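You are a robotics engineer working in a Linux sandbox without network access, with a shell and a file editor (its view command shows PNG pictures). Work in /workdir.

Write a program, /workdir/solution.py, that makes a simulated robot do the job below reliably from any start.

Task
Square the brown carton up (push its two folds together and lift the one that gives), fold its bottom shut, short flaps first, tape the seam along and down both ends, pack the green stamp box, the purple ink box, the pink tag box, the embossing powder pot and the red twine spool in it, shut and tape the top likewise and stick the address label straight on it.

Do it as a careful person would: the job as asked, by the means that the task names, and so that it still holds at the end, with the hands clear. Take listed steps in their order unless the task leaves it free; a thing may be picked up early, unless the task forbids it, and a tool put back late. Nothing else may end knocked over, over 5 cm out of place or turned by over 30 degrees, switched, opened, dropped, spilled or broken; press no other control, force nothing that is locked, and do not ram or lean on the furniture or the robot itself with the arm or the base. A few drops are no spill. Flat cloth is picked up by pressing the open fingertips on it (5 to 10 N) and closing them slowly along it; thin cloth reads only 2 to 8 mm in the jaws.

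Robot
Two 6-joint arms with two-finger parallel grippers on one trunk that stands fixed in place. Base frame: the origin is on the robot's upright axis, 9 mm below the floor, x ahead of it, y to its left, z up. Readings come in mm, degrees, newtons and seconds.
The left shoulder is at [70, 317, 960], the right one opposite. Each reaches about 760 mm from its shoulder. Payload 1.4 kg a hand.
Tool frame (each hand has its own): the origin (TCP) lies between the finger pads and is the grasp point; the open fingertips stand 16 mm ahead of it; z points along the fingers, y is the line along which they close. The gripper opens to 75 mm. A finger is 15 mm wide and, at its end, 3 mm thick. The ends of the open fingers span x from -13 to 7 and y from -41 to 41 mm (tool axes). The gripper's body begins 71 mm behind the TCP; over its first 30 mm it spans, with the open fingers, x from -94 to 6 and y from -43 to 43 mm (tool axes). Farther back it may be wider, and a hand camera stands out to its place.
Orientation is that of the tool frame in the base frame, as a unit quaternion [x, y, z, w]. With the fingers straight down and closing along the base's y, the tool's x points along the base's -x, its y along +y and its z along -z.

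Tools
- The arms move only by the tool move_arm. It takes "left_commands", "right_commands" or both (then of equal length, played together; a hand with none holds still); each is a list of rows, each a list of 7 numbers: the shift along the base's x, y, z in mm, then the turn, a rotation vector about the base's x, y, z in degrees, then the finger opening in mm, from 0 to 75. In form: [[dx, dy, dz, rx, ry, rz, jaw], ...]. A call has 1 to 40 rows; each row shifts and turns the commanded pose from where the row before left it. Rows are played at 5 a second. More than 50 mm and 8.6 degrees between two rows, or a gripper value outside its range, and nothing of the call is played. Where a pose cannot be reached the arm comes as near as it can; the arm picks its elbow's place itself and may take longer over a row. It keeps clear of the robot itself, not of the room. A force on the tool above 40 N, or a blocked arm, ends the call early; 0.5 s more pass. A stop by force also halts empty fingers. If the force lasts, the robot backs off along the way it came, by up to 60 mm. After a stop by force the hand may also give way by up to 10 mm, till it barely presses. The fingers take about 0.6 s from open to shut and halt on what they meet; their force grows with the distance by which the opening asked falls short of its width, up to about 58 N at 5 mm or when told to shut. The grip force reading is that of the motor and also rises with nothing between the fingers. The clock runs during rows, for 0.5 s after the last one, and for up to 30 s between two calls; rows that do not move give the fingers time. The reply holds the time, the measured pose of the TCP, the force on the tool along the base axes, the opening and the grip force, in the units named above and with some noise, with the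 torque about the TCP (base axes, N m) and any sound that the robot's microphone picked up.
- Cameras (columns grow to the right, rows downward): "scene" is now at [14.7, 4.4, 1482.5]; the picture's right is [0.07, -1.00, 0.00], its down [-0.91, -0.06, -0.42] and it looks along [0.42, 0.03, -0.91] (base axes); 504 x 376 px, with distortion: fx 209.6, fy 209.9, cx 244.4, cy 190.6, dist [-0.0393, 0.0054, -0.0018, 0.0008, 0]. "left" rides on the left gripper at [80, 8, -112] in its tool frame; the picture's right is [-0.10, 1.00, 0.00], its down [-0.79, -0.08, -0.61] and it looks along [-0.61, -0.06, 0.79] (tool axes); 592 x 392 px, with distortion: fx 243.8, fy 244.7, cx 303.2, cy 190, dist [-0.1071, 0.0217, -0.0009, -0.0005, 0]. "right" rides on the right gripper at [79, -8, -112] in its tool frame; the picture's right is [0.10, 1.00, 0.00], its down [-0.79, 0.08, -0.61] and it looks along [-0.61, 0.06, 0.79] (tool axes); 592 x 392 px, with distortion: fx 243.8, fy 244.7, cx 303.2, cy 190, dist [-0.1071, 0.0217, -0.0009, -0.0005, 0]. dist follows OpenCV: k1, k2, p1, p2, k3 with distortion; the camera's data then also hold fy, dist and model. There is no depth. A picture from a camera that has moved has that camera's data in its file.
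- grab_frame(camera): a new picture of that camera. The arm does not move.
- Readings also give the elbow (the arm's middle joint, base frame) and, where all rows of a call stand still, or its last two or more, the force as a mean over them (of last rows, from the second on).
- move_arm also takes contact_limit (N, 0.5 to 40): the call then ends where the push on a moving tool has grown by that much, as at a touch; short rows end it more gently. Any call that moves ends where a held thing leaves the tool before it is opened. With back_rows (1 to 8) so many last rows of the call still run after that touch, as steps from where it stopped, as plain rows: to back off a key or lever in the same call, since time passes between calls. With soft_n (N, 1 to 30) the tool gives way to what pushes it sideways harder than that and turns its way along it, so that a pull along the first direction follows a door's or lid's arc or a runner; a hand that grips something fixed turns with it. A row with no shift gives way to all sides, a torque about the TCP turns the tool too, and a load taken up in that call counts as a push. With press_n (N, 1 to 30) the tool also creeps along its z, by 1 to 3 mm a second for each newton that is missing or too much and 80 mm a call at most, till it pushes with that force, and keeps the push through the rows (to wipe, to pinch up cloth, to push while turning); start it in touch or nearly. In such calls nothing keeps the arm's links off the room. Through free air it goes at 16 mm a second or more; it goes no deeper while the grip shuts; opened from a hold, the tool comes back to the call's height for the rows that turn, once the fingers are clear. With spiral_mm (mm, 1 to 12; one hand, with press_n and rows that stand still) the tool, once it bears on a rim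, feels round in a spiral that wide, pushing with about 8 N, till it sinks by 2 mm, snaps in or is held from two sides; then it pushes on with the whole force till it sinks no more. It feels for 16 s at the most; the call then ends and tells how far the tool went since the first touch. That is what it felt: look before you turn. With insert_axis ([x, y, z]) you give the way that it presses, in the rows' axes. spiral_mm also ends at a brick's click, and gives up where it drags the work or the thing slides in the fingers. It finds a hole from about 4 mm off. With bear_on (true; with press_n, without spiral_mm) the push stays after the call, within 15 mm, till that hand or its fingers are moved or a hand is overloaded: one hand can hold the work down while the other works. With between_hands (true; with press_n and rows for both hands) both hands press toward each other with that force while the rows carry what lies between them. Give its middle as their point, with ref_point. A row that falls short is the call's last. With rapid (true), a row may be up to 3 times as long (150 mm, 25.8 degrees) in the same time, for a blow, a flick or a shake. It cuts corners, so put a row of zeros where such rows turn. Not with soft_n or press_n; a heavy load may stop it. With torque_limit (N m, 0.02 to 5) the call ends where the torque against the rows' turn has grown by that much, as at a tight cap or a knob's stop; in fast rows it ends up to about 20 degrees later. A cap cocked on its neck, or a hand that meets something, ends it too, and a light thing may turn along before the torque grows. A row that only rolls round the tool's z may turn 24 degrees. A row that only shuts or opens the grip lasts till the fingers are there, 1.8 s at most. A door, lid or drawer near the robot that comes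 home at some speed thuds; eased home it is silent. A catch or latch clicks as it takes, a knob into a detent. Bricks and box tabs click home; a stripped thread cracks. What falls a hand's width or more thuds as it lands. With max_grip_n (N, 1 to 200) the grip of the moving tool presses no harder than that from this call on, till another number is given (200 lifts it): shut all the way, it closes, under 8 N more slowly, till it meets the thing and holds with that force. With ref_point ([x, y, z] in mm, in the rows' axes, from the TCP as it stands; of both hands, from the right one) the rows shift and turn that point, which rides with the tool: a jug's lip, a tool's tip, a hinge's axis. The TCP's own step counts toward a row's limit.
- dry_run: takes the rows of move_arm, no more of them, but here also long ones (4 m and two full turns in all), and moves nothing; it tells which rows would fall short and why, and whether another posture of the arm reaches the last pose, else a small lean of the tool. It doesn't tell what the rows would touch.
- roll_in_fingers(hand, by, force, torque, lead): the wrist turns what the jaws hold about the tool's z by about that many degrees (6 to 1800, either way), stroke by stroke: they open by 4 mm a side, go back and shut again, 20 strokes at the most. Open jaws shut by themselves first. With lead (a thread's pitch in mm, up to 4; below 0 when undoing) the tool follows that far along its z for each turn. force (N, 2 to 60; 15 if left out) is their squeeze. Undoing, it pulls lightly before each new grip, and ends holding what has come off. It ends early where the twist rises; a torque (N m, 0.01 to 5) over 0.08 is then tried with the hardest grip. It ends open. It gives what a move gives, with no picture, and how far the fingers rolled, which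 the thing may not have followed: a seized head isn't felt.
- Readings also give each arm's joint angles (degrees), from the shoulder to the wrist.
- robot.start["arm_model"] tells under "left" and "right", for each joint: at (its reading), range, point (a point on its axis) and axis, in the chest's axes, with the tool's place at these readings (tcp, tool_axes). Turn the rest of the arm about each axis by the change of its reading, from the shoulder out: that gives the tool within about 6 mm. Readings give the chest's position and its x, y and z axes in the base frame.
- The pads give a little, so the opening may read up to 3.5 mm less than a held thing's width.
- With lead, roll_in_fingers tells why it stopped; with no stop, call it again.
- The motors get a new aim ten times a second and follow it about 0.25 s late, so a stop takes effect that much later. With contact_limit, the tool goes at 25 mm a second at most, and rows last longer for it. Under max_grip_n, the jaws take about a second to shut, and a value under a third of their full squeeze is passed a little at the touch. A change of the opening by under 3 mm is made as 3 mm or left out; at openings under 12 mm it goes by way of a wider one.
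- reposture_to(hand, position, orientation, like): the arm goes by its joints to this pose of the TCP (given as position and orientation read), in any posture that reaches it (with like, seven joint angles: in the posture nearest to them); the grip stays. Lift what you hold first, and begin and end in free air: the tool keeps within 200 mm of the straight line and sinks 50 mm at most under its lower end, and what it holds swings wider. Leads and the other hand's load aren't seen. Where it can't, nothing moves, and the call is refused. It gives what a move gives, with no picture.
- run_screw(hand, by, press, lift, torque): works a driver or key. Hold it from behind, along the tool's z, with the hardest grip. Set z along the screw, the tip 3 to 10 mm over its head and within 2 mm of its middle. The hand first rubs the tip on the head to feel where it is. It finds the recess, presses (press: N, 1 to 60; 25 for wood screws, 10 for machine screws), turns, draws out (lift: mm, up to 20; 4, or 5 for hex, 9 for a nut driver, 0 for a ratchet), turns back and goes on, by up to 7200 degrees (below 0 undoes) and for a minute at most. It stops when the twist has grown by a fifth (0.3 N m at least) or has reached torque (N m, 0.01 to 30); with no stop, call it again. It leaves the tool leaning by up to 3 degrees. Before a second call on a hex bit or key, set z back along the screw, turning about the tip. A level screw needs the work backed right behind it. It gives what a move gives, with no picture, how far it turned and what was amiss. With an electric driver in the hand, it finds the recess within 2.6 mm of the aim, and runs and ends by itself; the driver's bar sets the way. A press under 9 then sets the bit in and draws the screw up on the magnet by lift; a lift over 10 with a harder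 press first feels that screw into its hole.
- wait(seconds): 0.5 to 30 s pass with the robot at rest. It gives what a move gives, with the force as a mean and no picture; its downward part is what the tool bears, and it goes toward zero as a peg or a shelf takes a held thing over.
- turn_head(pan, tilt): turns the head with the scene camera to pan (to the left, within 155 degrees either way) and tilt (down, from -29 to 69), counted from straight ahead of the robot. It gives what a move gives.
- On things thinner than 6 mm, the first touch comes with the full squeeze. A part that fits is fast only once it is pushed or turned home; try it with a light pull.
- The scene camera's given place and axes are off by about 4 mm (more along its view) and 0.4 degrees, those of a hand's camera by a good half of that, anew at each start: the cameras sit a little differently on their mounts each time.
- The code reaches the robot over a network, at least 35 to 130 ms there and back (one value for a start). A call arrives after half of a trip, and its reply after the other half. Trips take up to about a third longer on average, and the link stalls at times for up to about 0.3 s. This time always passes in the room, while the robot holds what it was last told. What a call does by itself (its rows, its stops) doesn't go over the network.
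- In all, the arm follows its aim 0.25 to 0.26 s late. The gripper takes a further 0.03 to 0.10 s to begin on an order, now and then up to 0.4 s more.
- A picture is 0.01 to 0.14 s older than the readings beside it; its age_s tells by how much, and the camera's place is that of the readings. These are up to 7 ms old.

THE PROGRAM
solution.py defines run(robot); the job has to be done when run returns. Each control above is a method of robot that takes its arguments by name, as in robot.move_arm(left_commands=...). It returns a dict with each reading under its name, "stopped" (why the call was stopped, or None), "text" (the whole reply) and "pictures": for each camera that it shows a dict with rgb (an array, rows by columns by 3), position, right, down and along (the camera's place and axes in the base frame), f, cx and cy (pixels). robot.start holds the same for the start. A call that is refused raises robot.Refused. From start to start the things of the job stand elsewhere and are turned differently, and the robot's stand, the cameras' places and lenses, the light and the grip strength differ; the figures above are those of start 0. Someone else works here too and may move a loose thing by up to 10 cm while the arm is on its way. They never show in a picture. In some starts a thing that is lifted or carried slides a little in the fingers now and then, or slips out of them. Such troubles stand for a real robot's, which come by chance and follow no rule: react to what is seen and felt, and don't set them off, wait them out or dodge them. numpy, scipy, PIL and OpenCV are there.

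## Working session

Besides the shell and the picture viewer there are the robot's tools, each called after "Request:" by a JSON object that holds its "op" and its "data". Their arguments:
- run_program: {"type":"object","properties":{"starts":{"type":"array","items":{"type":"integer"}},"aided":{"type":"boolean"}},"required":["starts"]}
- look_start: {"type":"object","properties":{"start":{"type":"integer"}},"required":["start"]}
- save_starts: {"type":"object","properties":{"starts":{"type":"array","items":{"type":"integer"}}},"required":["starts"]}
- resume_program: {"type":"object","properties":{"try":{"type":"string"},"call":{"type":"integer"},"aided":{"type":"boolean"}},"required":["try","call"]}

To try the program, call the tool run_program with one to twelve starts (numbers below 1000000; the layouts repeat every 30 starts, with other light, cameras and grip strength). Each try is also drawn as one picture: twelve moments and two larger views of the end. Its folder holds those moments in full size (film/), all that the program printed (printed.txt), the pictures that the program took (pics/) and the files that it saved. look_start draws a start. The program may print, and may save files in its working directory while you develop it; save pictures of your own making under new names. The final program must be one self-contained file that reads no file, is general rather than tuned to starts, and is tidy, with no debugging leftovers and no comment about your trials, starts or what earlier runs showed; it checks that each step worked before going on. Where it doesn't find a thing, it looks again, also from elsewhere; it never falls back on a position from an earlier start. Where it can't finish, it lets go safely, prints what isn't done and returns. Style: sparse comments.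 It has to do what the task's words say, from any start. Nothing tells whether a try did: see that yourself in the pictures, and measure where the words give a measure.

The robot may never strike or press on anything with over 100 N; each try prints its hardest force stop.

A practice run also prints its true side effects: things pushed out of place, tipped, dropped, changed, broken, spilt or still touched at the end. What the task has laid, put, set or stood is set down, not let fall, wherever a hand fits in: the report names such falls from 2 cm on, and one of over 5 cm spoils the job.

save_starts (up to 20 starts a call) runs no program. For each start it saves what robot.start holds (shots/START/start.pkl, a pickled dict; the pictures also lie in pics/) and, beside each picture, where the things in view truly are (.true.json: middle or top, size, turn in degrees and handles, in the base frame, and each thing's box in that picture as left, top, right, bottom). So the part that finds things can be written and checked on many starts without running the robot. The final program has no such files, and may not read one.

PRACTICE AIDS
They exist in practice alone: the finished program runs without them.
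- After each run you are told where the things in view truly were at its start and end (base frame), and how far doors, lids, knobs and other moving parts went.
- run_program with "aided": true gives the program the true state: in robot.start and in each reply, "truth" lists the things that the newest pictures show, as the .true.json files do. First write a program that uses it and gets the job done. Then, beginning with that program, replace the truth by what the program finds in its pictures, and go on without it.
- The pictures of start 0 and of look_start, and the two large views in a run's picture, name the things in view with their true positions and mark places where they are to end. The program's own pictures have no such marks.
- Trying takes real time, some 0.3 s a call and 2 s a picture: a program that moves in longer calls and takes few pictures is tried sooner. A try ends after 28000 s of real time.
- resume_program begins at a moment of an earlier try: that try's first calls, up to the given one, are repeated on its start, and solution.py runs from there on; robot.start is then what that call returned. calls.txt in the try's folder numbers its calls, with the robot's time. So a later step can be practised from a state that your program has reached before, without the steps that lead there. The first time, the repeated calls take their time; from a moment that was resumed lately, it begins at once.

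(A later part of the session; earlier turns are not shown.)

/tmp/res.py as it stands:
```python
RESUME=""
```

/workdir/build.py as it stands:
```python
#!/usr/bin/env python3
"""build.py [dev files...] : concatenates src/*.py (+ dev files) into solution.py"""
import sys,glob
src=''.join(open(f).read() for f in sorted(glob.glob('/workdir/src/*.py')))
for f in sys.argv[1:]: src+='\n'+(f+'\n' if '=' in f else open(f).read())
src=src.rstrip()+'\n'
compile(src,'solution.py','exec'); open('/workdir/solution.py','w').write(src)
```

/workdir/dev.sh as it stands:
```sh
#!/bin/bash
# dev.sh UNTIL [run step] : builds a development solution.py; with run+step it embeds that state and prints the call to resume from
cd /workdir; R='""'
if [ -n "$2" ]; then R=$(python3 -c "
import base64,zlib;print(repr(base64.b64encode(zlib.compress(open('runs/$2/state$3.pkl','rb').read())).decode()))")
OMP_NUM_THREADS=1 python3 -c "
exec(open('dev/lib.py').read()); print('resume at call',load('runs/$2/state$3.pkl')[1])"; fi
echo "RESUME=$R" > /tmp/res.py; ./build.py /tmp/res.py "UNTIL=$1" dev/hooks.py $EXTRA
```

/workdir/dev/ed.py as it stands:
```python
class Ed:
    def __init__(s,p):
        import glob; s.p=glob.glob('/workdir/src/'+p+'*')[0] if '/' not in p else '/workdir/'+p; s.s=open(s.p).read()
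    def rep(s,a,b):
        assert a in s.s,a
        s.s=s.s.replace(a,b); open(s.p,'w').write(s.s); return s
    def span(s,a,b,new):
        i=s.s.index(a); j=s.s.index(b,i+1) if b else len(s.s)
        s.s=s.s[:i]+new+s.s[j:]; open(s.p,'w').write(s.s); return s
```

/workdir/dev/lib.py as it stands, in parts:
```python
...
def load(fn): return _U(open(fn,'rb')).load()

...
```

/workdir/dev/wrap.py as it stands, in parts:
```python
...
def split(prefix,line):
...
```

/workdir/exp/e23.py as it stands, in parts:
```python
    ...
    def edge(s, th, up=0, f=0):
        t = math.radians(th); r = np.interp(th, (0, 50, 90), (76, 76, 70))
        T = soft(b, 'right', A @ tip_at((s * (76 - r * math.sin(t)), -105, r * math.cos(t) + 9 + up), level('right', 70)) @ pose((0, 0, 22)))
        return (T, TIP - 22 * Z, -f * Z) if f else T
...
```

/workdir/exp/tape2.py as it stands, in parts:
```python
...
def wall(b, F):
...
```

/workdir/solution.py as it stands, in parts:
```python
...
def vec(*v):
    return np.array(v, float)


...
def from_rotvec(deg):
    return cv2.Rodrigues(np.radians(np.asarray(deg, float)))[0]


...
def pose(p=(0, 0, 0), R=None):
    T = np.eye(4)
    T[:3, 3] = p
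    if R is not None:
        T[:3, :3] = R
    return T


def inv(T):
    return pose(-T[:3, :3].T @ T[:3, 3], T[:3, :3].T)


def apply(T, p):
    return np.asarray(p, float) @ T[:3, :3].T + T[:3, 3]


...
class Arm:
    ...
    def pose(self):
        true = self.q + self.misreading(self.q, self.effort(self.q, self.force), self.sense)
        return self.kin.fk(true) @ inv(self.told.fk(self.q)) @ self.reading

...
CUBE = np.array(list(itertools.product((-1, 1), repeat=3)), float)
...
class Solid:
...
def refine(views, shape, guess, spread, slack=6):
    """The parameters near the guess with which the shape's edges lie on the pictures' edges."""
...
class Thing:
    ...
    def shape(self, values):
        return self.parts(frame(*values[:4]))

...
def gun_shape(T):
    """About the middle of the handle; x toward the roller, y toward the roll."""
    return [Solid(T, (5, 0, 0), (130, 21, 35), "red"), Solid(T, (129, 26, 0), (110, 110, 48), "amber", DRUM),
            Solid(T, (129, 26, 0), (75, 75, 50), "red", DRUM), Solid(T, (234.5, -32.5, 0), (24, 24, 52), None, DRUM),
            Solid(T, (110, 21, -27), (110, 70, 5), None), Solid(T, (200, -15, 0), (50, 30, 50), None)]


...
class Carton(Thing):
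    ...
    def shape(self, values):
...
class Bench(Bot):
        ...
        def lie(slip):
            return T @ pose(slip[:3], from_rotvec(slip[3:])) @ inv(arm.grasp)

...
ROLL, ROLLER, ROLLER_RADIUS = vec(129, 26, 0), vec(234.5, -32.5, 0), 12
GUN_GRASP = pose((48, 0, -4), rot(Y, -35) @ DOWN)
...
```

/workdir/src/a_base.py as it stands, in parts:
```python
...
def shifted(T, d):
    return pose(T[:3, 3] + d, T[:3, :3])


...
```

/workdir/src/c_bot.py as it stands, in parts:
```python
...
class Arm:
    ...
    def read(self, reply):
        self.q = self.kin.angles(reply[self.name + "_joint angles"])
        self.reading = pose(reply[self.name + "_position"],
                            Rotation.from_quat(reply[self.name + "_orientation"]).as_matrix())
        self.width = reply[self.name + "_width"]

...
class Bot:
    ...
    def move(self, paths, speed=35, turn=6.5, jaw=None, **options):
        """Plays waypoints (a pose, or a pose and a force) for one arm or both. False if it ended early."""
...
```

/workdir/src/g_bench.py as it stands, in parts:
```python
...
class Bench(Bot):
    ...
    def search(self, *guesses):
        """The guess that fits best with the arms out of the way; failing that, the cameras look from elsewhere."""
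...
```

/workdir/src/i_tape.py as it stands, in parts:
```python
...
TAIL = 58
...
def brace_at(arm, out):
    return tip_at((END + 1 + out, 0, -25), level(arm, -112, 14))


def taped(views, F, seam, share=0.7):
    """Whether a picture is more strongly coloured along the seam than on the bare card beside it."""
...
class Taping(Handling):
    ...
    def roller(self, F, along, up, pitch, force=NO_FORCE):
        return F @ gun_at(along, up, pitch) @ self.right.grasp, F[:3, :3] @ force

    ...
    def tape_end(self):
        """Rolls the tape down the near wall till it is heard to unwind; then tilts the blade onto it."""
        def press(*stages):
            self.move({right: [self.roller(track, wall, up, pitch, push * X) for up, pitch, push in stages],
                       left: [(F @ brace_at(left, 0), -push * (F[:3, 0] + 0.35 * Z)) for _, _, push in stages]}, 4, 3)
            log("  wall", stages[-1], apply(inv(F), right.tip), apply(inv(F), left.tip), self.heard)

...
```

```bash
cd /workdir; cat dev/chk.py; sed -n '1,37p;171,282p' src/i_tape.py
```

```text
#!/usr/bin/env python3
"""chk.py RUN OUT starts : per try, the four tape checks, the packed carton and the end"""
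import sys,glob,cv2,json,numpy as np
R,out,*N=sys.argv[1:]; rows=[]
def crop(f,w=230):
    im=cv2.imread(f); h=cv2.cvtColor(cv2.GaussianBlur(im,(0,0),2),cv2.COLOR_BGR2HSV)
    c=json.load(open(f[:-4]+'.json')); d=np.array(P)-c['position']; z=d@c['along']; fx=c.get('f',c.get('fx'))
    u,v=c['cx']+fx*(d@c['right'])/z,c['cy']+fx*(d@c['down'])/z
    return cv2.resize(cv2.getRectSubPix(im,(135,135),(u,v)),(w,w),interpolation=cv2.INTER_CUBIC)
for n in N:
    fs=sorted(glob.glob(f'/workdir/runs/{R}_start{n}/pics/*.png'),key=lambda f:int(f.split('/')[-1].split('_')[0]))
    groups=[];last=-9
    for f in fs:
        k=int(f.split('/')[-1].split('_')[0])
        if k>last+1: groups.append([])
        groups[-1].append(f); last=k
    pat=[''.join(f.split('_')[-1][0] for f in g) for g in groups]
    P=(450,25,820)
    tapes=[g[2] for g,p in zip(groups,pat) if p=='sls']; i=max(i for i,p in enumerate(pat) if p=='l')
    inside=cv2.imread(groups[i][0])
    ims=[crop(f) for f in tapes[:2]]+[cv2.resize(inside,(347,230)),crop(groups[i+1][0])]+[crop(f) for f in tapes[-2:]]+[crop([f for f in fs if 'scene' in f][-1])]
    row=np.hstack(ims); cv2.putText(row,f'{n} ({len(tapes)})',(4,16),0,.55,(0,255,255),2); rows.append(row)
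cv2.imwrite(out,np.vstack(rows))
# ---------------------------------------------------------------- taping

ROLL, ROLLER, ROLLER_RADIUS = vec(129, 26, 0), vec(234.5, -32.5, 0), 12
GUN_GRASP = pose((48, 0, -4), rot(Y, -35) @ DOWN)
GUN_GRIPS = [(GUN_GRASP, 21)]
GUN_GRIPS += [(pose(R=rot(X, roll)) @ pose((x, 0, 6), rot(Y, tilt) @ rot(Z, turn) @ DOWN), 35 if roll % 180 else 21)
              for roll, x, tilt, turn in grid((0, 90, 180, 270), (20, 42), (-35, -18, 0, 18, 35), (0, 180))]
GUN_GRIPS += [(pose(ROLL, rot(X, 90) @ rot(Y, tilt) @ rot(Z, turn) @ DOWN) @ pose(-30 * Z), 53)
              for tilt, turn in grid(range(0, 360, 20), (0, 180))]
GUN_CORNERS = tape_gun((0, 0, 0, 0)).corners
END = HALF_LENGTH + BOARD / 2
TAIL = 58


def gun_at(along, up, pitch):
    return tip_at((along, 0, up), rot(Y, pitch) @ rot(X, 90), ROLLER)


def holder_at(arm, across, up):
    return tip_at((-74, across, up), level(arm, -90, 28))


def brace_at(arm, out):
    return tip_at((END + 1 + out, 0, -25), level(arm, -112, 14))


def taped(views, F, seam, share=0.7):
    """Whether a picture is more strongly coloured along the seam than on the bare card beside it."""
    points = apply(F, seam[:, None] + grid([0], (-12, 12, -48, 48), [0]))
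    gain = np.array([lookup(view.colours.strength, view.project(points)) for view in views]) @ vec(1, 1, -1, -1) / 2
    seen = np.array([view.sees(points).all(1) for view in views])
    log("  taped", seen.mean(1), 100 * gain[-1] * seen[-1])
    return np.any(seen & (gain > 0.15), 0).sum() >= max(share * seen.any(0).sum(), 3)


class Taping(Handling):
    gun_home, gun_rests = None, True
    def roller(self, F, along, up, pitch, force=NO_FORCE):
        return F @ gun_at(along, up, pitch) @ self.right.grasp, F[:3, :3] @ force

    def tack(self, F, start):
        """Rolls the tape's end onto the seam till it is heard to unwind; gives the roller's track, or None."""
        right = self.right
        for aside in 4, 16, -8:
            track, self.heard = F @ pose(aside * Y), ""
            self.go(right, self.roller(track, start, 36, 42), speed=18)
            self.settle(right, times=1)
            self.go(right, self.roller(track, start, ROLLER_RADIUS, 42, -4 * Z),
                    *[self.roller(track, u, ROLLER_RADIUS, 42, -11 * Z) for u in (start, start - 32)], speed=5)
            log("  tack", apply(inv(F), right.tip), self.heard)
            if "rip" in self.heard:
                return track
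            self.go(right, *[self.roller(track, start - 22, up, 42) for up in (ROLLER_RADIUS, 36)], speed=8)

    def tape_top(self, first):
        """Rolls tape along the seam to its near end; for the first strip the left hand keeps the flaps down."""
        def hover():
            F = self.along()
            if first:
                return {right: self.roller(F @ pose(-80 * Y), 60, 90, 30)[0], left: F @ holder_at(left, -42, 90)}
            return {right: self.roller(F, start, 70, 42)[0], left: F @ shifted(brace_at(left, 40), 30 * Z)}

        (left, right), start, stop = self.arms, END - 16 if first else -50, 8 - END - self.overrun
        self.approach(self.carton, hover, "scene", left)
        self.check_gun("scene", right)
        if not self.faces(*self.stance, (28, 11)):
            raise Failed("the carton has moved")
        F = self.along()
        if first:
            self.go(left, F @ holder_at(left, -42, 60), (F @ holder_at(left, -42, 25), -3 * Z),
                    (F @ holder_at(left, -30, 3), -8 * Z), speed=9)
            log("  holder", apply(inv(F), left.tip))
        track = self.tack(F, start)
        if track is None:
            for arm, T in hover().items():
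                self.go(arm, T, speed=10)
            self.put_gun()
            raise Failed("the tape does not take on the seam")
        if first:
            self.go(left, *[F @ holder_at(left, *stage) for stage in ((-30, 8), (0, 20), (130, 40))], speed=25)
        self.go(right, *[self.roller(track, u, ROLLER_RADIUS, 38, -8 * Z) for u in (start - 45, stop)], speed=8)
        log("  end", apply(inv(F), right.tip))
        self.go(right, *[self.roller(track, stop, up, 38) for up in (ROLLER_RADIUS, 24)],
                self.roller(F, -END - 28, 18, 35), speed=10)
        self.carton.flaps[:] = 89

    def tape_end(self):
        """Rolls the tape down the near wall till it is heard to unwind; then tilts the blade onto it."""
        def press(*stages):
            self.move({right: [self.roller(track, wall, up, pitch, push * X) for up, pitch, push in stages],
                       left: [(F @ brace_at(left, 0), -push * (F[:3, 0] + 0.35 * Z)) for _, _, push in stages]}, 4, 3)
            log("  wall", stages[-1], apply(inv(F), right.tip), apply(inv(F), left.tip), self.heard)

        (left, right), F, wall, landing = self.arms, self.along(), -END - ROLLER_RADIUS, self.overrun - 21
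        self.reach({left: F @ brace_at(left, 30), right: self.roller(F, wall - 16, 10, 33)[0]})
        for aside in -2, -13, 9:
            self.carton.fit(self.look("scene"), 60, 10)
            self.check_gun("scene")
            F = self.along()
            track, self.heard = F @ pose(aside * Y), ""
            self.move({left: [F @ brace_at(left, 4)], right: [self.roller(track, wall - 9, landing, 30)]}, 10)
            self.settle(right, times=1)
            press(*[(landing, 30, push) for push in (0, 2, 7)], (landing + 14, 30, 7), (-TAIL, 30, 7))
            if self.heard.count("rip") > 1:
                break
            press((-TAIL, 30, 0))
            self.move({left: [F @ brace_at(left, 15)],
                       right: [self.roller(track, wall - 12, up, 30) for up in (-TAIL, -15)]}, 10)
        else:
            self.go(right, self.roller(track, wall - 9, -TAIL, 32), speed=10)
        press((-TAIL, 32, 5), (-TAIL, 56, 5), (-TAIL, 56, 0))
        self.move({left: [F @ brace_at(left, 30), F @ shifted(brace_at(left, 40), vec(0, 90, 70))],
                   right: [self.roller(F, wall - 25, 5 - TAIL, 50), self.roller(F, wall - 15, 50, 45)]}, 18)

    def tape(self):
        """Two strips overlap on the seam; each ends down one wall, so the carton is turned round between them."""
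        (left, right), carton = self.arms, self.carton
        poses = [(right, gun_at(*at) @ GUN_GRASP)
                 for at in ((92, 36, 42), (-140, 10, 33), (-136, -TAIL, 30), (-125, -TAIL, 56))]
        poses += [(left, T) for T in (holder_at(left, -42, 3), brace_at(left, 5))]
        place = self.best_place(poses, right.bearing(self.station[:3, 3]) - 9)
        for first in True, False:
            yaw, self.overrun = carton.values[3], 0
            self.stance = yaw + wrap(heading(place) - yaw, 180) - 180 * (not first), place[:3, 3]
            self.face(*self.stance, (14, 5))
            self.insist(self.tape_strip, first)
            self.insist(self.return_gun)

    def tape_strip(self, first):
        right = self.right
        if not self.faces(*self.stance, (28, 11)):
            self.return_gun()
            self.face(*self.stance, (14, 5))
        self.take_gun()
        self.tape_top(first)
        self.tape_end()
        self.reach({right: shifted(self.gun_home @ right.grasp, 90 * Z)})
        self.find(self.carton, "scene", self.left, loose=(1, 3))
        F, views = self.along(), self.look("scene")
        top, wall = grid(range(-85, 56 if first else 96, 10), [0], [2]), grid([-END], [0], range(-45, -10, 5))
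        if not taped(views, F, wall):
            self.reach({right: self.roller(F, 30 - END, 130, 25)[0]})
            views += self.look(right)
        if not (taped(views, F, top, 1) and taped(views, F, wall)):
            raise Failed("the tape does not stick")
        if not taped(views, F, grid(vec(12, 8, 4, 0) - END, [0], [2])):
            self.overrun += 4
            raise Failed("the tape does not reach round the edge")
```

```bash
cd /workdir && cat > dev/e113.py <<'E'
import glob,re,numpy as np
R=[]
for f in sorted(glob.glob('/workdir/runs/*/log.txt')):
    if int(f.split('/')[-2][:3])<85: continue
    L=open(f).read().splitlines(); slide=0
    for i,l in enumerate(L):
        m=re.search(r'taped \[([^]]*)\] \[([^]]*)\]',l)
        if m and len(m[2].split())>10 and i+1<len(L):
            w=re.search(r'taped \[([^]]*)\] \[([^]]*)\]',L[i+1])
            if w and len(w[2].split())==7:
                top=np.array(m[2].split(),float); wall=np.array(w[2].split(),float)
                ws=[x for x in L[max(i-45,0):i] if ' wall (-58, 30, 7)' in x]
                R.append((np.sort(wall)[2],f.split('/')[-2],l.split()[0],w[1],np.median(top).round(),wall.round().astype(int).tolist(),[re.search(r'\) \[(\S+)',x)[1] for x in ws]))
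R.sort(); print(len(R),np.percentile([r[0] for r in R],(5,10,25,50,90)).round())
for r in R[:16]: print(*r[1:])
X=np.array([float(x) for r in R for x in r[-1][:1]]); print(np.percentile(X,(0,10,50,75,90,95,98,100)))
E
python3 dev/e113.py; awk '$1>=484 && $1<=499' runs/112_start286/log.txt | grep -v heard | cut -c1-130; cat > dev/ends.py <<'E'
#!/usr/bin/env python3
"""ends.py RUN OUT starts : the near end after each of the four strips, zoomed, colour strengthened"""
import sys,glob,cv2,json,numpy as np
R,out,*N=sys.argv[1:]; rows=[]
def crop(f):
    im=cv2.imread(f); L=np.log(cv2.GaussianBlur(np.float32(im),(0,0),.8)+4); s=L[...,2]-L[...,0]; s-=np.median(s); h=(L[...,2]-L[...,1])-np.median(L[...,2]-L[...,1])
    m=cv2.morphologyEx(np.uint8((s>.85)&(h<.55*s)&(h>.2*s)),cv2.MORPH_OPEN,np.ones((5,5),np.uint8)); m[:,:170]=m[:,340:]=m[:90]=m[260:]=0
    n,lab,st,_=cv2.connectedComponentsWithStats(m); k=1+st[1:,3].argmax(); y,x=np.nonzero(lab==k); b=y>y.max()-14
    return cv2.resize(cv2.getRectSubPix(im,(60,50),(float(x[b].mean()),float(y[b].mean()))),(210,175),interpolation=cv2.INTER_CUBIC)
for n in N:
    fs=sorted(glob.glob(f'/workdir/runs/{R}_start{n}/pics/*.png'),key=lambda f:int(f.split('/')[-1].split('_')[0])); groups=[];last=-9
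    for f in fs:
        k=int(f.split('/')[-1].split('_')[0])
        if k>last+1: groups.append([])
        groups[-1].append(f); last=k
    t=[g[2] for g in groups if ''.join(f.split('_')[-1][0] for f in g)=='sls']
    row=np.hstack([crop(f) for f in t[:2]+t[-2:]]); cv2.putText(row,f'{n} ({len(t)})',(4,16),0,.55,(0,255,255),2); rows.append(row)
rows+=[0*rows[0]]*(len(rows)%2)
cv2.imwrite(out,np.vstack([np.hstack(rows[i:i+2]) for i in range(0,len(rows),2)]))
E
chmod +x dev/ends.py; dev/ends.py 113 v/m.png 290 291 292 293 294 310 314 315 316 317 318 319
```

```text
177 [16. 19. 27. 35. 62.]
106_start255 663 1 1 0.0 [-2, -2, -2, -1, -1, -2, -1] ['-130.2', '-132.1']
106_start255 713 1 1 0.0 [-2, -2, -1, -1, -1, -2, -2] ['-132.1', '-127.1']
106_start255 615 1 1 0.0 [-1, -2, -1, 0, 0, -1, -2] ['-130.2']
106_start255 639 1 1 0.0 [-1, -1, 0, 0, -1, -1, -1] ['-130.2', '-130.2']
085_start143 194 1 57.0 [16, 16, 15, 15, 15, 17, 22] ['-121.2']
085_start143 256 1 56.0 [14, 15, 16, 16, 17, 17, 18] ['-121.2', '-118.5']
100_start227 584 1 55.0 [14, 14, 16, 18, 22, 28, 36] ['-122.7']
106_start233 278 1 57.0 [16, 16, 15, 16, 16, 18, 23] ['-122.9']
106_start233 216 1 58.0 [16, 16, 16, 16, 18, 22, 27] ['-121.9']
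085_start144 553 1 57.0 [18, 17, 16, 16, 17, 21, 27] ['-124.5', '-123.4']
112_start286 521 1 58.0 [23, 17, 13, 13, 20, 29, 41] ['-67.7', '-54.5', '-67.1']
112_start288 257 1 54.0 [18, 18, 17, 17, 17, 18, 21] ['-124.7']
112_start288 582 1 51.0 [19, 17, 17, 17, 20, 24, 30] ['-125.4']
112_start288 195 1 54.0 [21, 20, 18, 17, 18, 20, 27] ['-125.4']
100_start225 473 1 55.0 [24, 22, 20, 19, 18, 18, 22] ['-122.8']
100_start225 535 1 54.0 [24, 21, 19, 18, 19, 20, 25] ['-121.4']
[-132.1  -125.1  -122.7  -121.2  -120.1  -119.38 -119.    -67.7 ]
485 t925   gauge 0.59 [-4 0.3 1.4 -0.7 -0.9 0.8]
486 t929   holder [-71.8 -34 7.4]
489 t935   tack [78.8 -0.4 8.5] rip
491 t944   end [-103.6 5.3 5.3]
493 t951   miss left 1.39 0.35
493 t951   miss right 4.32 1.33
494 t951   fit carton ok 0.57 [476.6 -56.6 735.6 24.1 0.9 89 88.6 89 88.3] d [-14.8 -3.8 2.1 -5.1] BT=89 FT=89
495 t951   gauge 0.54 [-0.2 -0.2 -0.3 0.4 -0.2 0.5]
498 t960   wall (-58, 30, 7) [-67.7 -18.9 3.9] [76.4 -4.7 -41.3] rip, snap
499 t961   wall (-58, 30, 0) [-81.4 -7.5 -2.5] [107.9 1 -29.1] rip, snaprip
```

View /workdir/v/m.png

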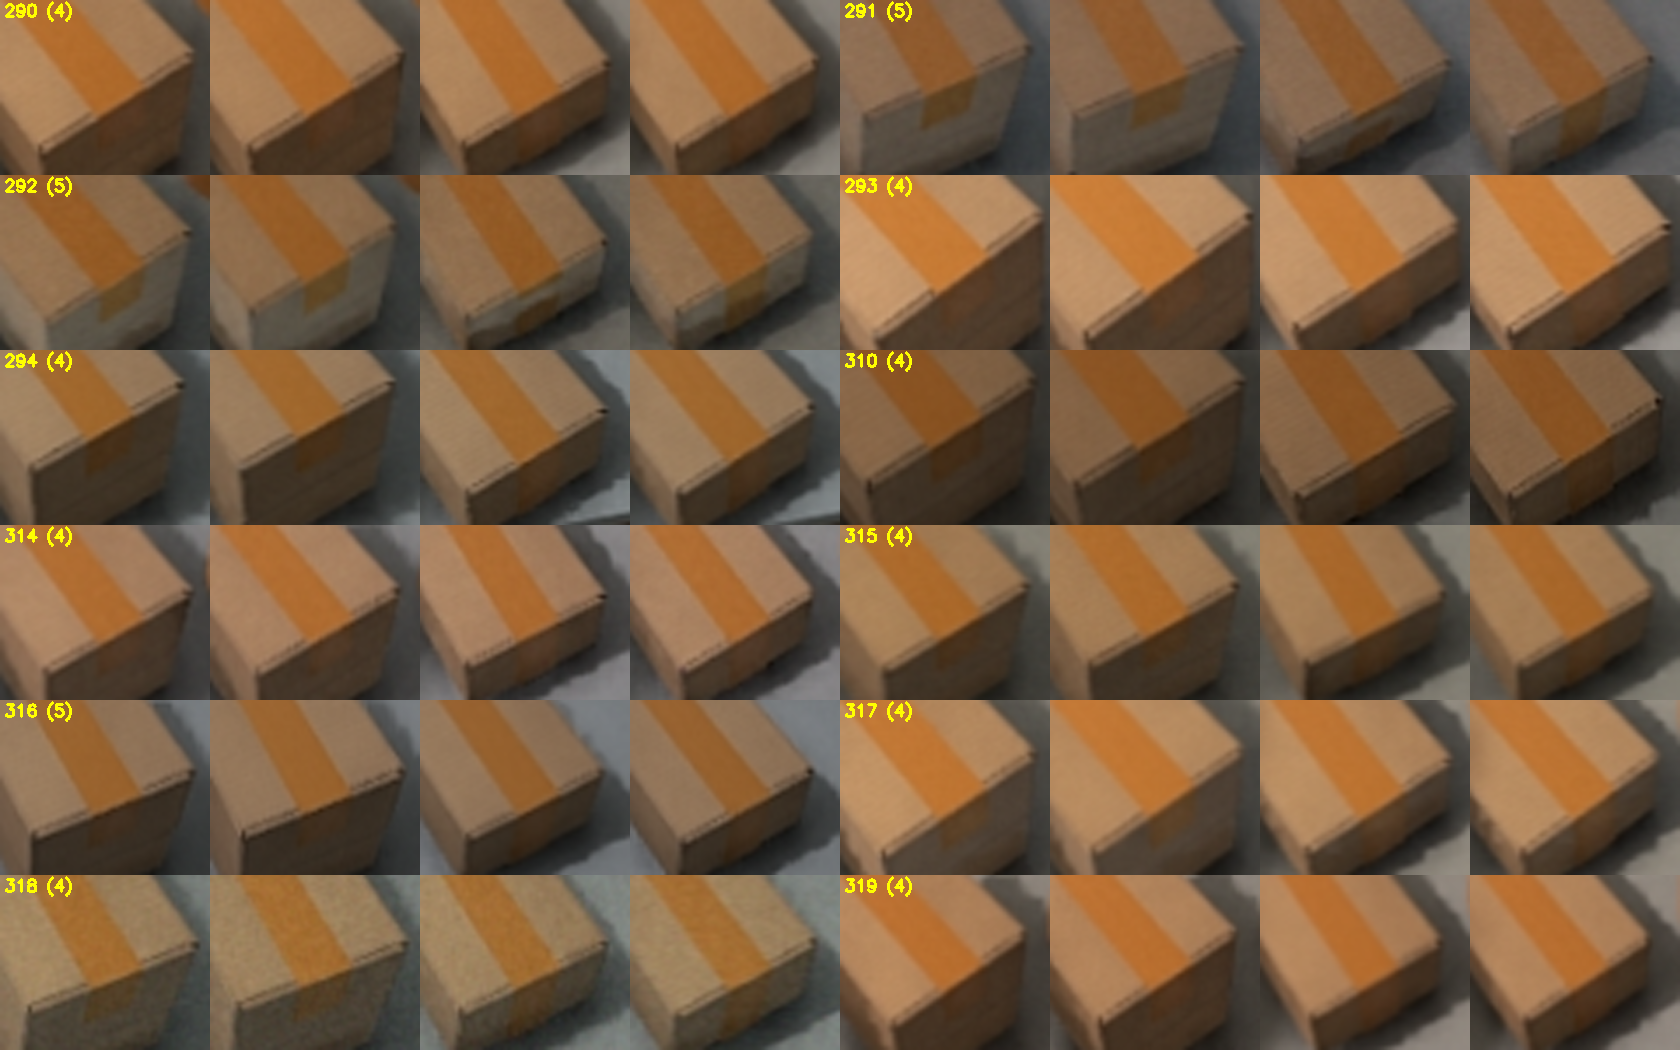

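```bash
cd /workdir && sed -e 's/t\[:2\]+t\[-2:\]/t/' -e 's/^rows+=.*//' -e 's/^cv2.imwrite.*/cv2.imwrite(out,np.vstack(rows))/' dev/ends.py > /tmp/ends5.py && python3 /tmp/ends5.py 113 v/m.png 291 292 316; cat > dev/e113b.py <<'E'
import os; os.environ['OMP_NUM_THREADS']='1'; os.environ['OPENBLAS_NUM_THREADS']='1'
exec(open('/workdir/dev/lib.py').read())
import multiprocessing as mp
cv2.setNumThreads(1)
new=Solid.entry
def old(self, eye, points):
    back = inv(self.pose); half = self.half * (1 if self.form is CUBE else vec(0.85, 0.85, 1))
    origin, way = apply(back, eye), (points - eye) @ back[:3, :3].T + 1e-9
    near, far = ((-np.sign(way) * half - origin) / way).max(-1), ((np.sign(way) * half - origin) / way).min(-1)
    return np.where((near < far) & (far > 0), near, np.inf)
def two(f):
    solids,vs=load(f)
    if len(solids)!=6: return
    T=solids[0].pose@pose((-5,0,0))@GUN_GRASP; lie=lambda s:T@pose(s[:3],from_rotvec(s[3:]))@inv(GUN_GRASP); r=[]
    for Solid.entry in old,new: r.append(apply(lie(refine(vs,lambda s:gun_shape(lie(s)),np.zeros(6),vec(5,1,5,2,5,2),7)),ROLLER))
    return len(vs),vs[0].rgb.shape[1],*(r[1]-r[0])
G=np.array([g for g in mp.Pool(2).map(two,sorted(glob.glob('/workdir/runs/112_*/g???.pkl'))) if g])
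for k in {tuple(g[:2]) for g in G}:
    S=G[(G[:,:2]==k).all(1)][:,2:]; print(k,len(S),S.mean(0),S.std(0),abs(S).max(0))
E
python3 dev/e113b.py; grep -h -A1 "press(\*\[" runs/107_start260/solution.py runs/100_start220/solution.py | grep press; grep -h " end \[" runs/112_*/log.txt runs/106_*/log.txt | awk '{print $NF}' | tr -d ']' | sort -n | tr '\n' ' '
```

```text
(np.float64(2.0), np.float64(504.0)) 88 [ 0.3 -0.3 -0.8] [1.1 1.3 1.9] [4.3 3.1 5.2]
(np.float64(1.0), np.float64(504.0)) 30 [-1.7 -1.4 -1.3] [1.2 1.  0.8] [4.6 3.9 3.3]
       5.1 5.3 5.6 6.6 6.7 6.7 6.8 6.8 6.8 6.9 7.2 7.4 7.5 7.6 7.6 7.8 8.2 8.3 8.4 8.4 8.4 8.5 8.5 8.5 8.7 8.7 8.8 8.8 8.9 8.9 9.1 9.3 9.4 9.4 9.5 9.5 9.5 9.6 9.6 9.7 9.7 9.7 9.8 9.9 9.9 9.9 10.1 10.3 10.3 10.3 10.4 10.5 10.6 10.6 10.7 10.7 10.9 11.2 11.2 11.3 11.5 11.6 11.6 11.6 11.7 11.7 12.1 12.3 12.3 12.4 12.4 13.1 
```

View /workdir/v/m.png

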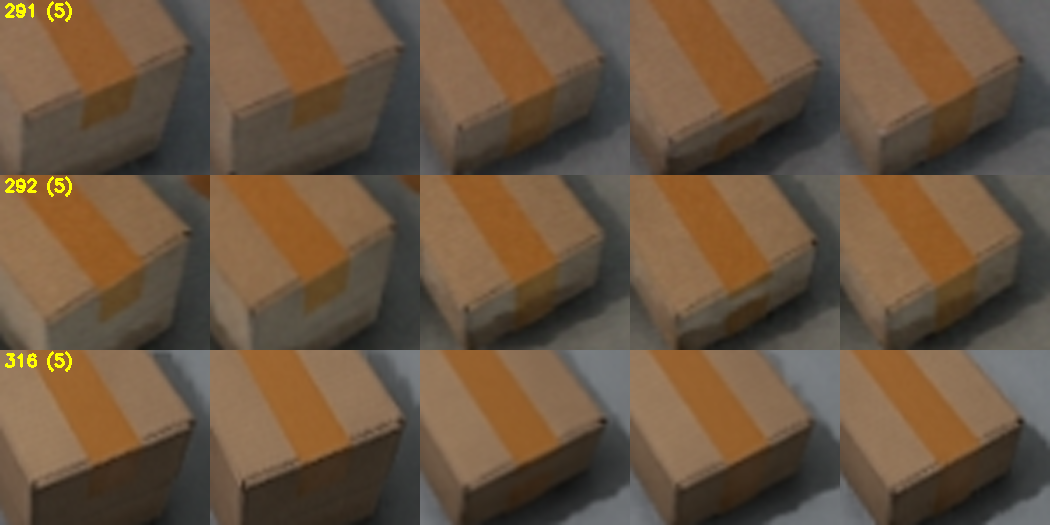

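```bash
cd /workdir && diff <(sed -n '/def tape_top/,/def tape(self)/p' runs/107_start260/solution.py) <(sed -n '/def tape_top/,/def tape(self)/p' solution.py)
```

```text
9c9
<         (left, right), start = self.arms, END - 16 if first else -50
---
>         (left, right), start, stop = self.arms, END - 16 if first else -50, 8 - END - self.overrun
26,27c26,27
<         self.go(right, *[self.roller(track, u, ROLLER_RADIUS, 38, -8 * Z) for u in (start - 45, 8 - END)], speed=8)
<         self.go(right, *[self.roller(track, 8 - END, up, 38) for up in (ROLLER_RADIUS, 24)],
---
>         self.go(right, *[self.roller(track, u, ROLLER_RADIUS, 38, -8 * Z) for u in (start - 45, stop)], speed=8)
>         self.go(right, *[self.roller(track, stop, up, 38) for up in (ROLLER_RADIUS, 24)],
37c37
<         (left, right), F, wall = self.arms, self.along(), -END - ROLLER_RADIUS
---
>         (left, right), F, wall, landing = self.arms, self.along(), -END - ROLLER_RADIUS, self.overrun - 21
44c44
<             self.move({left: [F @ brace_at(left, 4)], right: [self.roller(track, wall - 9, -25, 30)]}, 10)
---
>             self.move({left: [F @ brace_at(left, 4)], right: [self.roller(track, wall - 9, landing, 30)]}, 10)
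46c46
<             press((-25, 30, 0), (-25, 30, 2), (-25, 30, 7), (-8, 30, 7), (-TAIL, 30, 7))
---
>             press(*[(landing, 30, push) for push in (0, 2, 7)], (landing + 14, 30, 7), (-TAIL, 30, 7))
```

```bash
cd /workdir && for r in 106 112; do grep -h " end \[" runs/${r}_*/log.txt | tr -d ']' | awk '{s+=$NF;n++}END{print s/n,n}'; done; grep -h " wall (-58, 30, 7)" runs/1*/log.txt | sed 's/.*7) \[\([^]]*\)\].*/\1/' | awk '{print $3}' | sort -n | sed -n '1p;$p;/^-[0-4][0-9]/p' | tr '\n' ' '; python3 - <<'E'
exec(open('/workdir/dev/ed.py').read())
def r(a,b): Ed('i_').rep(a,b)
r('''"""Rolls the tape down the near wall till it is heard to unwind; then tilts the blade onto it."""''',
  '''"""Rolls the tape down the near wall till it is heard to unwind, and cuts it; False if it didn't get down."""''')
r('''apply(inv(F), left.tip), self.heard)
''','''apply(inv(F), left.tip), self.heard)
            return apply(inv(F), right.tip)[2] < stages[-1][0] + 16

        def leave(*way):
            self.move({left: [F @ brace_at(left, 30), F @ shifted(brace_at(left, 40), vec(0, 90, 70))], right: way}, 18)
''')
r('''            press(*[(landing, 30, push) for push in (0, 2, 7)], (landing + 14, 30, 7), (-TAIL, 30, 7))
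''','''            if not press(*[(landing, 30, push) for push in (0, 2, 7)], (min(landing + 10, -9), 30, 7), (-26, 30, 7)):
                # The roller has ridden up over the edge.
                self.overrun -= 4
                leave(right.pose, shifted(right.pose, 50 * Z))
                return False
            down = press((-TAIL, 30, 7))
''')
r('''        self.move({left: [F @ brace_at(left, 30), F @ shifted(brace_at(left, 40), vec(0, 90, 70))],
                   right: [self.roller(F, wall - 25, 5 - TAIL, 50), self.roller(F, wall - 15, 50, 45)]}, 18)
''','''        leave(self.roller(F, wall - 25, 5 - TAIL, 50), self.roller(F, wall - 15, 50, 45))
        return down
''')
r('''        self.tape_end()
''','''        down = self.tape_end()
''')
r('''if not (taped(views, F, top, 1) and taped(views, F, wall)):''','''if not (down and taped(views, F, top, 1) and taped(views, F, wall)):''')
E
cat > dev/p114.py <<'E'
# probe: the first top strip lands too high, to exercise the recovery
_te = Taping.tape_end; _n = [0]
def _tape_end(self):
    _n[0] += 1
    if _n[0] == 1:
        self.overrun = 22; r = _te(self); self.overrun = -4; return r
    return _te(self)
Taping.tape_end = _tape_end
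E
EXTRA=dev/p114.py ./dev.sh 8 112_start286 8
```

```text
10.2843 51
7.77857 28
-73.6 -46.3 7.9 resume at call 456
```

Request:
{"op": "resume_program", "data": {"try": "112_start286", "call": 456, "aided": true}}

```text
start 286: the program ran to its end; ended at 1212 s after 191 calls; force stops 0; side effects: none; picture: runs/114_start286/film.png
truly, at the start (base frame, mm): brown carton middle [480.0, -71.0, 739.0], turned -105.0 degrees; green stamp box middle [617.0, 190.0, 758.0], turned -114.0 degrees; brown carton inside top [437.0, -59.0, 816.0], turned -105.0 degrees; purple ink box middle [536.0, 226.0, 756.0], turned -114.0 degrees; pink tag box middle [454.0, 262.0, 754.0], turned -114.0 degrees; embossing powder pot middle [545.0, 132.0, 762.0], turned -114.0 degrees; red twine spool middle [458.0, 170.0, 763.0], turned -114.0 degrees; address label middle [364.0, -576.0, 813.0], turned -117.0 degrees; brown carton back bottom flap middle [357.0, -193.0, 748.0], turned to 0.0 degrees (shut 90.0, open 0.0); brown carton right bottom flap middle [353.0, -223.0, 742.0], turned to -0.0 degrees (shut 90.0, open 0.0); brown carton front bottom flap middle [394.0, -48.0, 739.0], turned to 0.0 degrees (shut 90.0, open 0.0); brown carton left bottom flap middle [406.0, -20.0, 746.0], turned to 0.0 degrees (shut 90.0, open 0.0); brown carton back wall middle [442.0, -216.0, 748.0], turned to 178.0 degrees (shut 90.0, open 0.0); brown carton left wall middle [488.0, -42.0, 746.0], turned to 2.0 degrees (shut 90.0, open 0.0); brown carton back top flap middle [528.0, -238.0, 748.0], turned to 0.0 degrees (shut 90.0, open 0.0); brown carton front top flap middle [566.0, -93.0, 739.0], turned to 0.0 degrees (shut 90.0, open 0.0)
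truly, at the end (base frame, mm): brown carton middle [537.0, -121.0, 790.0], turned -150.0 degrees; address label middle [364.0, -576.0, 813.0], turned -117.0 degrees; red tape gun middle [388.0, -386.0, 766.0], turned -2.0 degrees; brown carton left top flap middle [558.0, -20.0, 837.0], turned to 89.7 degrees (shut 90.0, open 0.0); brown carton left wall middle [591.0, -1.0, 790.0], turned to 89.7 degrees (shut 90.0, open 0.0); brown carton back top flap middle [479.0, -21.0, 841.0], turned to 89.5 degrees (shut 90.0, open 0.0); order goods board middle [518.0, 194.0, 742.0], turned -113.0 degrees; brown carton back wall middle [460.0, 12.0, 790.0], turned to 90.3 degrees (shut 90.0, open 0.0); brown carton front top flap middle [518.0, -88.0, 841.0], turned to 89.9 degrees (shut 90.0, open 0.0); label feeder middle [387.0, -587.0, 775.0], turned -117.0 degrees; brown carton back bottom flap middle [479.0, -21.0, 739.0], turned to 89.9 degrees (shut 90.0, open 0.0); brown carton right top flap middle [439.0, -89.0, 837.0], turned to 89.7 degrees (shut 90.0, open 0.0); brown carton front bottom flap middle [518.0, -88.0, 739.0], turned to 89.9 degrees (shut 90.0, open 0.0); brown carton right bottom flap middle [439.0, -89.0, 743.0], turned to 89.7 degrees (shut 90.0, open 0.0); brown carton right wall middle [406.0, -108.0, 790.0], turned to 89.7 degrees (shut 90.0, open 0.0); yellow t-shirt middle [819.0, 259.0, 760.0], its own corners (two of the hem, then the upper outer ends) [[784.0, 217.0, 739.0], [765.0, 282.0, 739.0], [799.0, 311.0, 738.0], [872.0, 169.0, 738.0]], the middle of its top edge [817.0, 289.0, 767.0], 29% lying open
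truly, parts that move: brown carton back bottom flap turns from 90 (shut) to 0 (open) degrees: 0 at the start, -2.4 to 90.6 on the way, 89.9 at the end; brown carton right bottom flap turns from 90 (shut) to 0 (open) degrees: -0 at the start, -0 to 102.7 on the way, 89.7 at the end; brown carton front bottom flap turns from 90 (shut) to 0 (open) degrees: 0 at the start, -2.8 to 90.3 on the way, 89.9 at the end; brown carton left bottom flap turns from 90 (shut) to 0 (open) degrees: 0 at the start, 0 to 102.8 on the way, 89.7 at the end; brown carton back wall turns from 90 (shut) to 0 (open) degrees: 178 at the start, 45 to 178 on the way, 90.3 at the end; brown carton left wall turns from 90 (shut) to 0 (open) degrees: 2 at the start, 2 to 135 on the way, 89.7 at the end; brown carton back top flap turns from 90 (shut) to 0 (open) degrees: 0 at the start, -0.8 to 90.7 on the way, 89.5 at the end; brown carton front top flap turns from 90 (shut) to 0 (open) degrees: 0 at the start, -1 to 90.1 on the way, 89.9 at the end
reached 9 647 1212.2
```

```bash
cd /workdir && grep -hE "wall|TROUBLE|FORCE|far as|stopped" runs/114*/log.txt | cut -c1-130; grep -h taped runs/114*/log.txt | awk 'NF==11' | uniq | cut -c1-80; ./final.py; cp solution.py old/final_115.py; md5sum solution.py
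```

```text
498 t957   wall (-26, 30, 7) [-78.2 -16.2 19.6] [75.2 -0.7 -41.7] 
505 t972   TROUBLE the tape does not stick
547 t1044   !! {'right hand out of reach, approached as far as the arm can': "row 5 (row 5: the arm would meet the robot's body; s
549 t1048   !! {'right hand out of reach, approached as far as the arm can': 'row 8 (row 8: joint 5 at its end (1 is at the should
549 t1048   wall (-26, 30, 7) [-116.5 -6.1 -35.4] [109.9 1 -26 ] rip
550 t1049   !! {'right hand out of reach, approached as far as the arm can': 'row 1 (row 1: joint 5 at its end (1 is at the should
550 t1049   wall (-58, 30, 7) [-115.5 -5.8 -39.4] [109.2 1.1 -30.1] rip
551 t1050   !! {'right hand out of reach, approached as far as the arm can': 'row 1 (row 1: joint 5 at its end (1 is at the should
551 t1050   wall (-58, 30, 0) [-112.8 -7.8 -41.5] [109.7 0.4 -29.6] riprip
552 t1050   !! {'right hand out of reach, approached as far as the arm can': 'row 1 (row 1: joint 5 at its end (1 is at the should
555 t1052   !! {'right hand out of reach, approached as far as the arm can': 'row 1 (row 1: joint 5 at its end (1 is at the should
556 t1053   !! {'right hand out of reach, approached as far as the arm can': 'row 1 (row 1: joint 5 at its end (1 is at the should
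557 t1054   !! {'right hand out of reach, approached as far as the arm can': 'row 1 (row 1: joint 5 at its end (1 is at the should
557 t1054   wall (-26, 30, 7) [-114.3 -7.8 -36 ] [111.8 0.4 -30.2] 
558 t1055   !! {'right hand out of reach, approached as far as the arm can': 'row 1 (row 1: joint 5 at its end (1 is at the should
558 t1055   wall (-58, 30, 7) [-111.8 -5.4 -30.8] [113.3 2 -29.7] 
559 t1056   !! {'right hand out of reach, approached as far as the arm can': 'row 1 (row 1: joint 5 at its end (1 is at the should
559 t1056   wall (-58, 30, 0) [-107.9 10.1 -15.8] [114 2.9 -30.1] 
560 t1057   !! {'right hand out of reach, approached as far as the arm can': 'row 1 (row 1: joint 5 at its end (1 is at the should
565 t1064   wall (-26, 30, 7) [-132.2 13.5 -33.1] [104.3 -3.2 -27.1] rip
566 t1066   wall (-58, 30, 7) [-132.7 20.7 -52.8] [104.3 -3.3 -27.1] rip
567 t1068   wall (-58, 30, 0) [-135.4 19.9 -54.4] [103.2 -1.5 -25.9] rip
570 t1077   wall (-58, 56, 0) [-136.9 16.1 -54.8] [108 -3.9 -23.2] ripripsnap
571 t1080   !! {'left hand out of reach, approached as far as the arm can': 'row 7 (row 7: the arm is stretched; short by 6.0 mm a
631 t1184   wall (-26, 30, 7) [-122.5 -4 -31.8] [111 0.9 -28.6] rip, rip
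632 t1186   wall (-58, 30, 7) [-122.1 -4.2 -64.7] [111 0.9 -28.6] rip, riprip, snap, rip
633 t1192   wall (-58, 56, 0) [-127.9 0.5 -62.3] [113.9 0.1 -26.9] rip, riprip, snap, ripsnap
503 t965   taped [1] [23 13.4 7 3.5 2 2.8 6.6]
575 t1085   taped [1] [46.2 46.8 47 47.3 48.1 49.1 49.6]
638 t1200   taped [1] [38.9 38.9 38.8 38.7 38.7 40 42.6]
unused run
unused __missing__
2359 lines; longest 120
fdf252211e87edba752df8f4b0ebe805  solution.py
```

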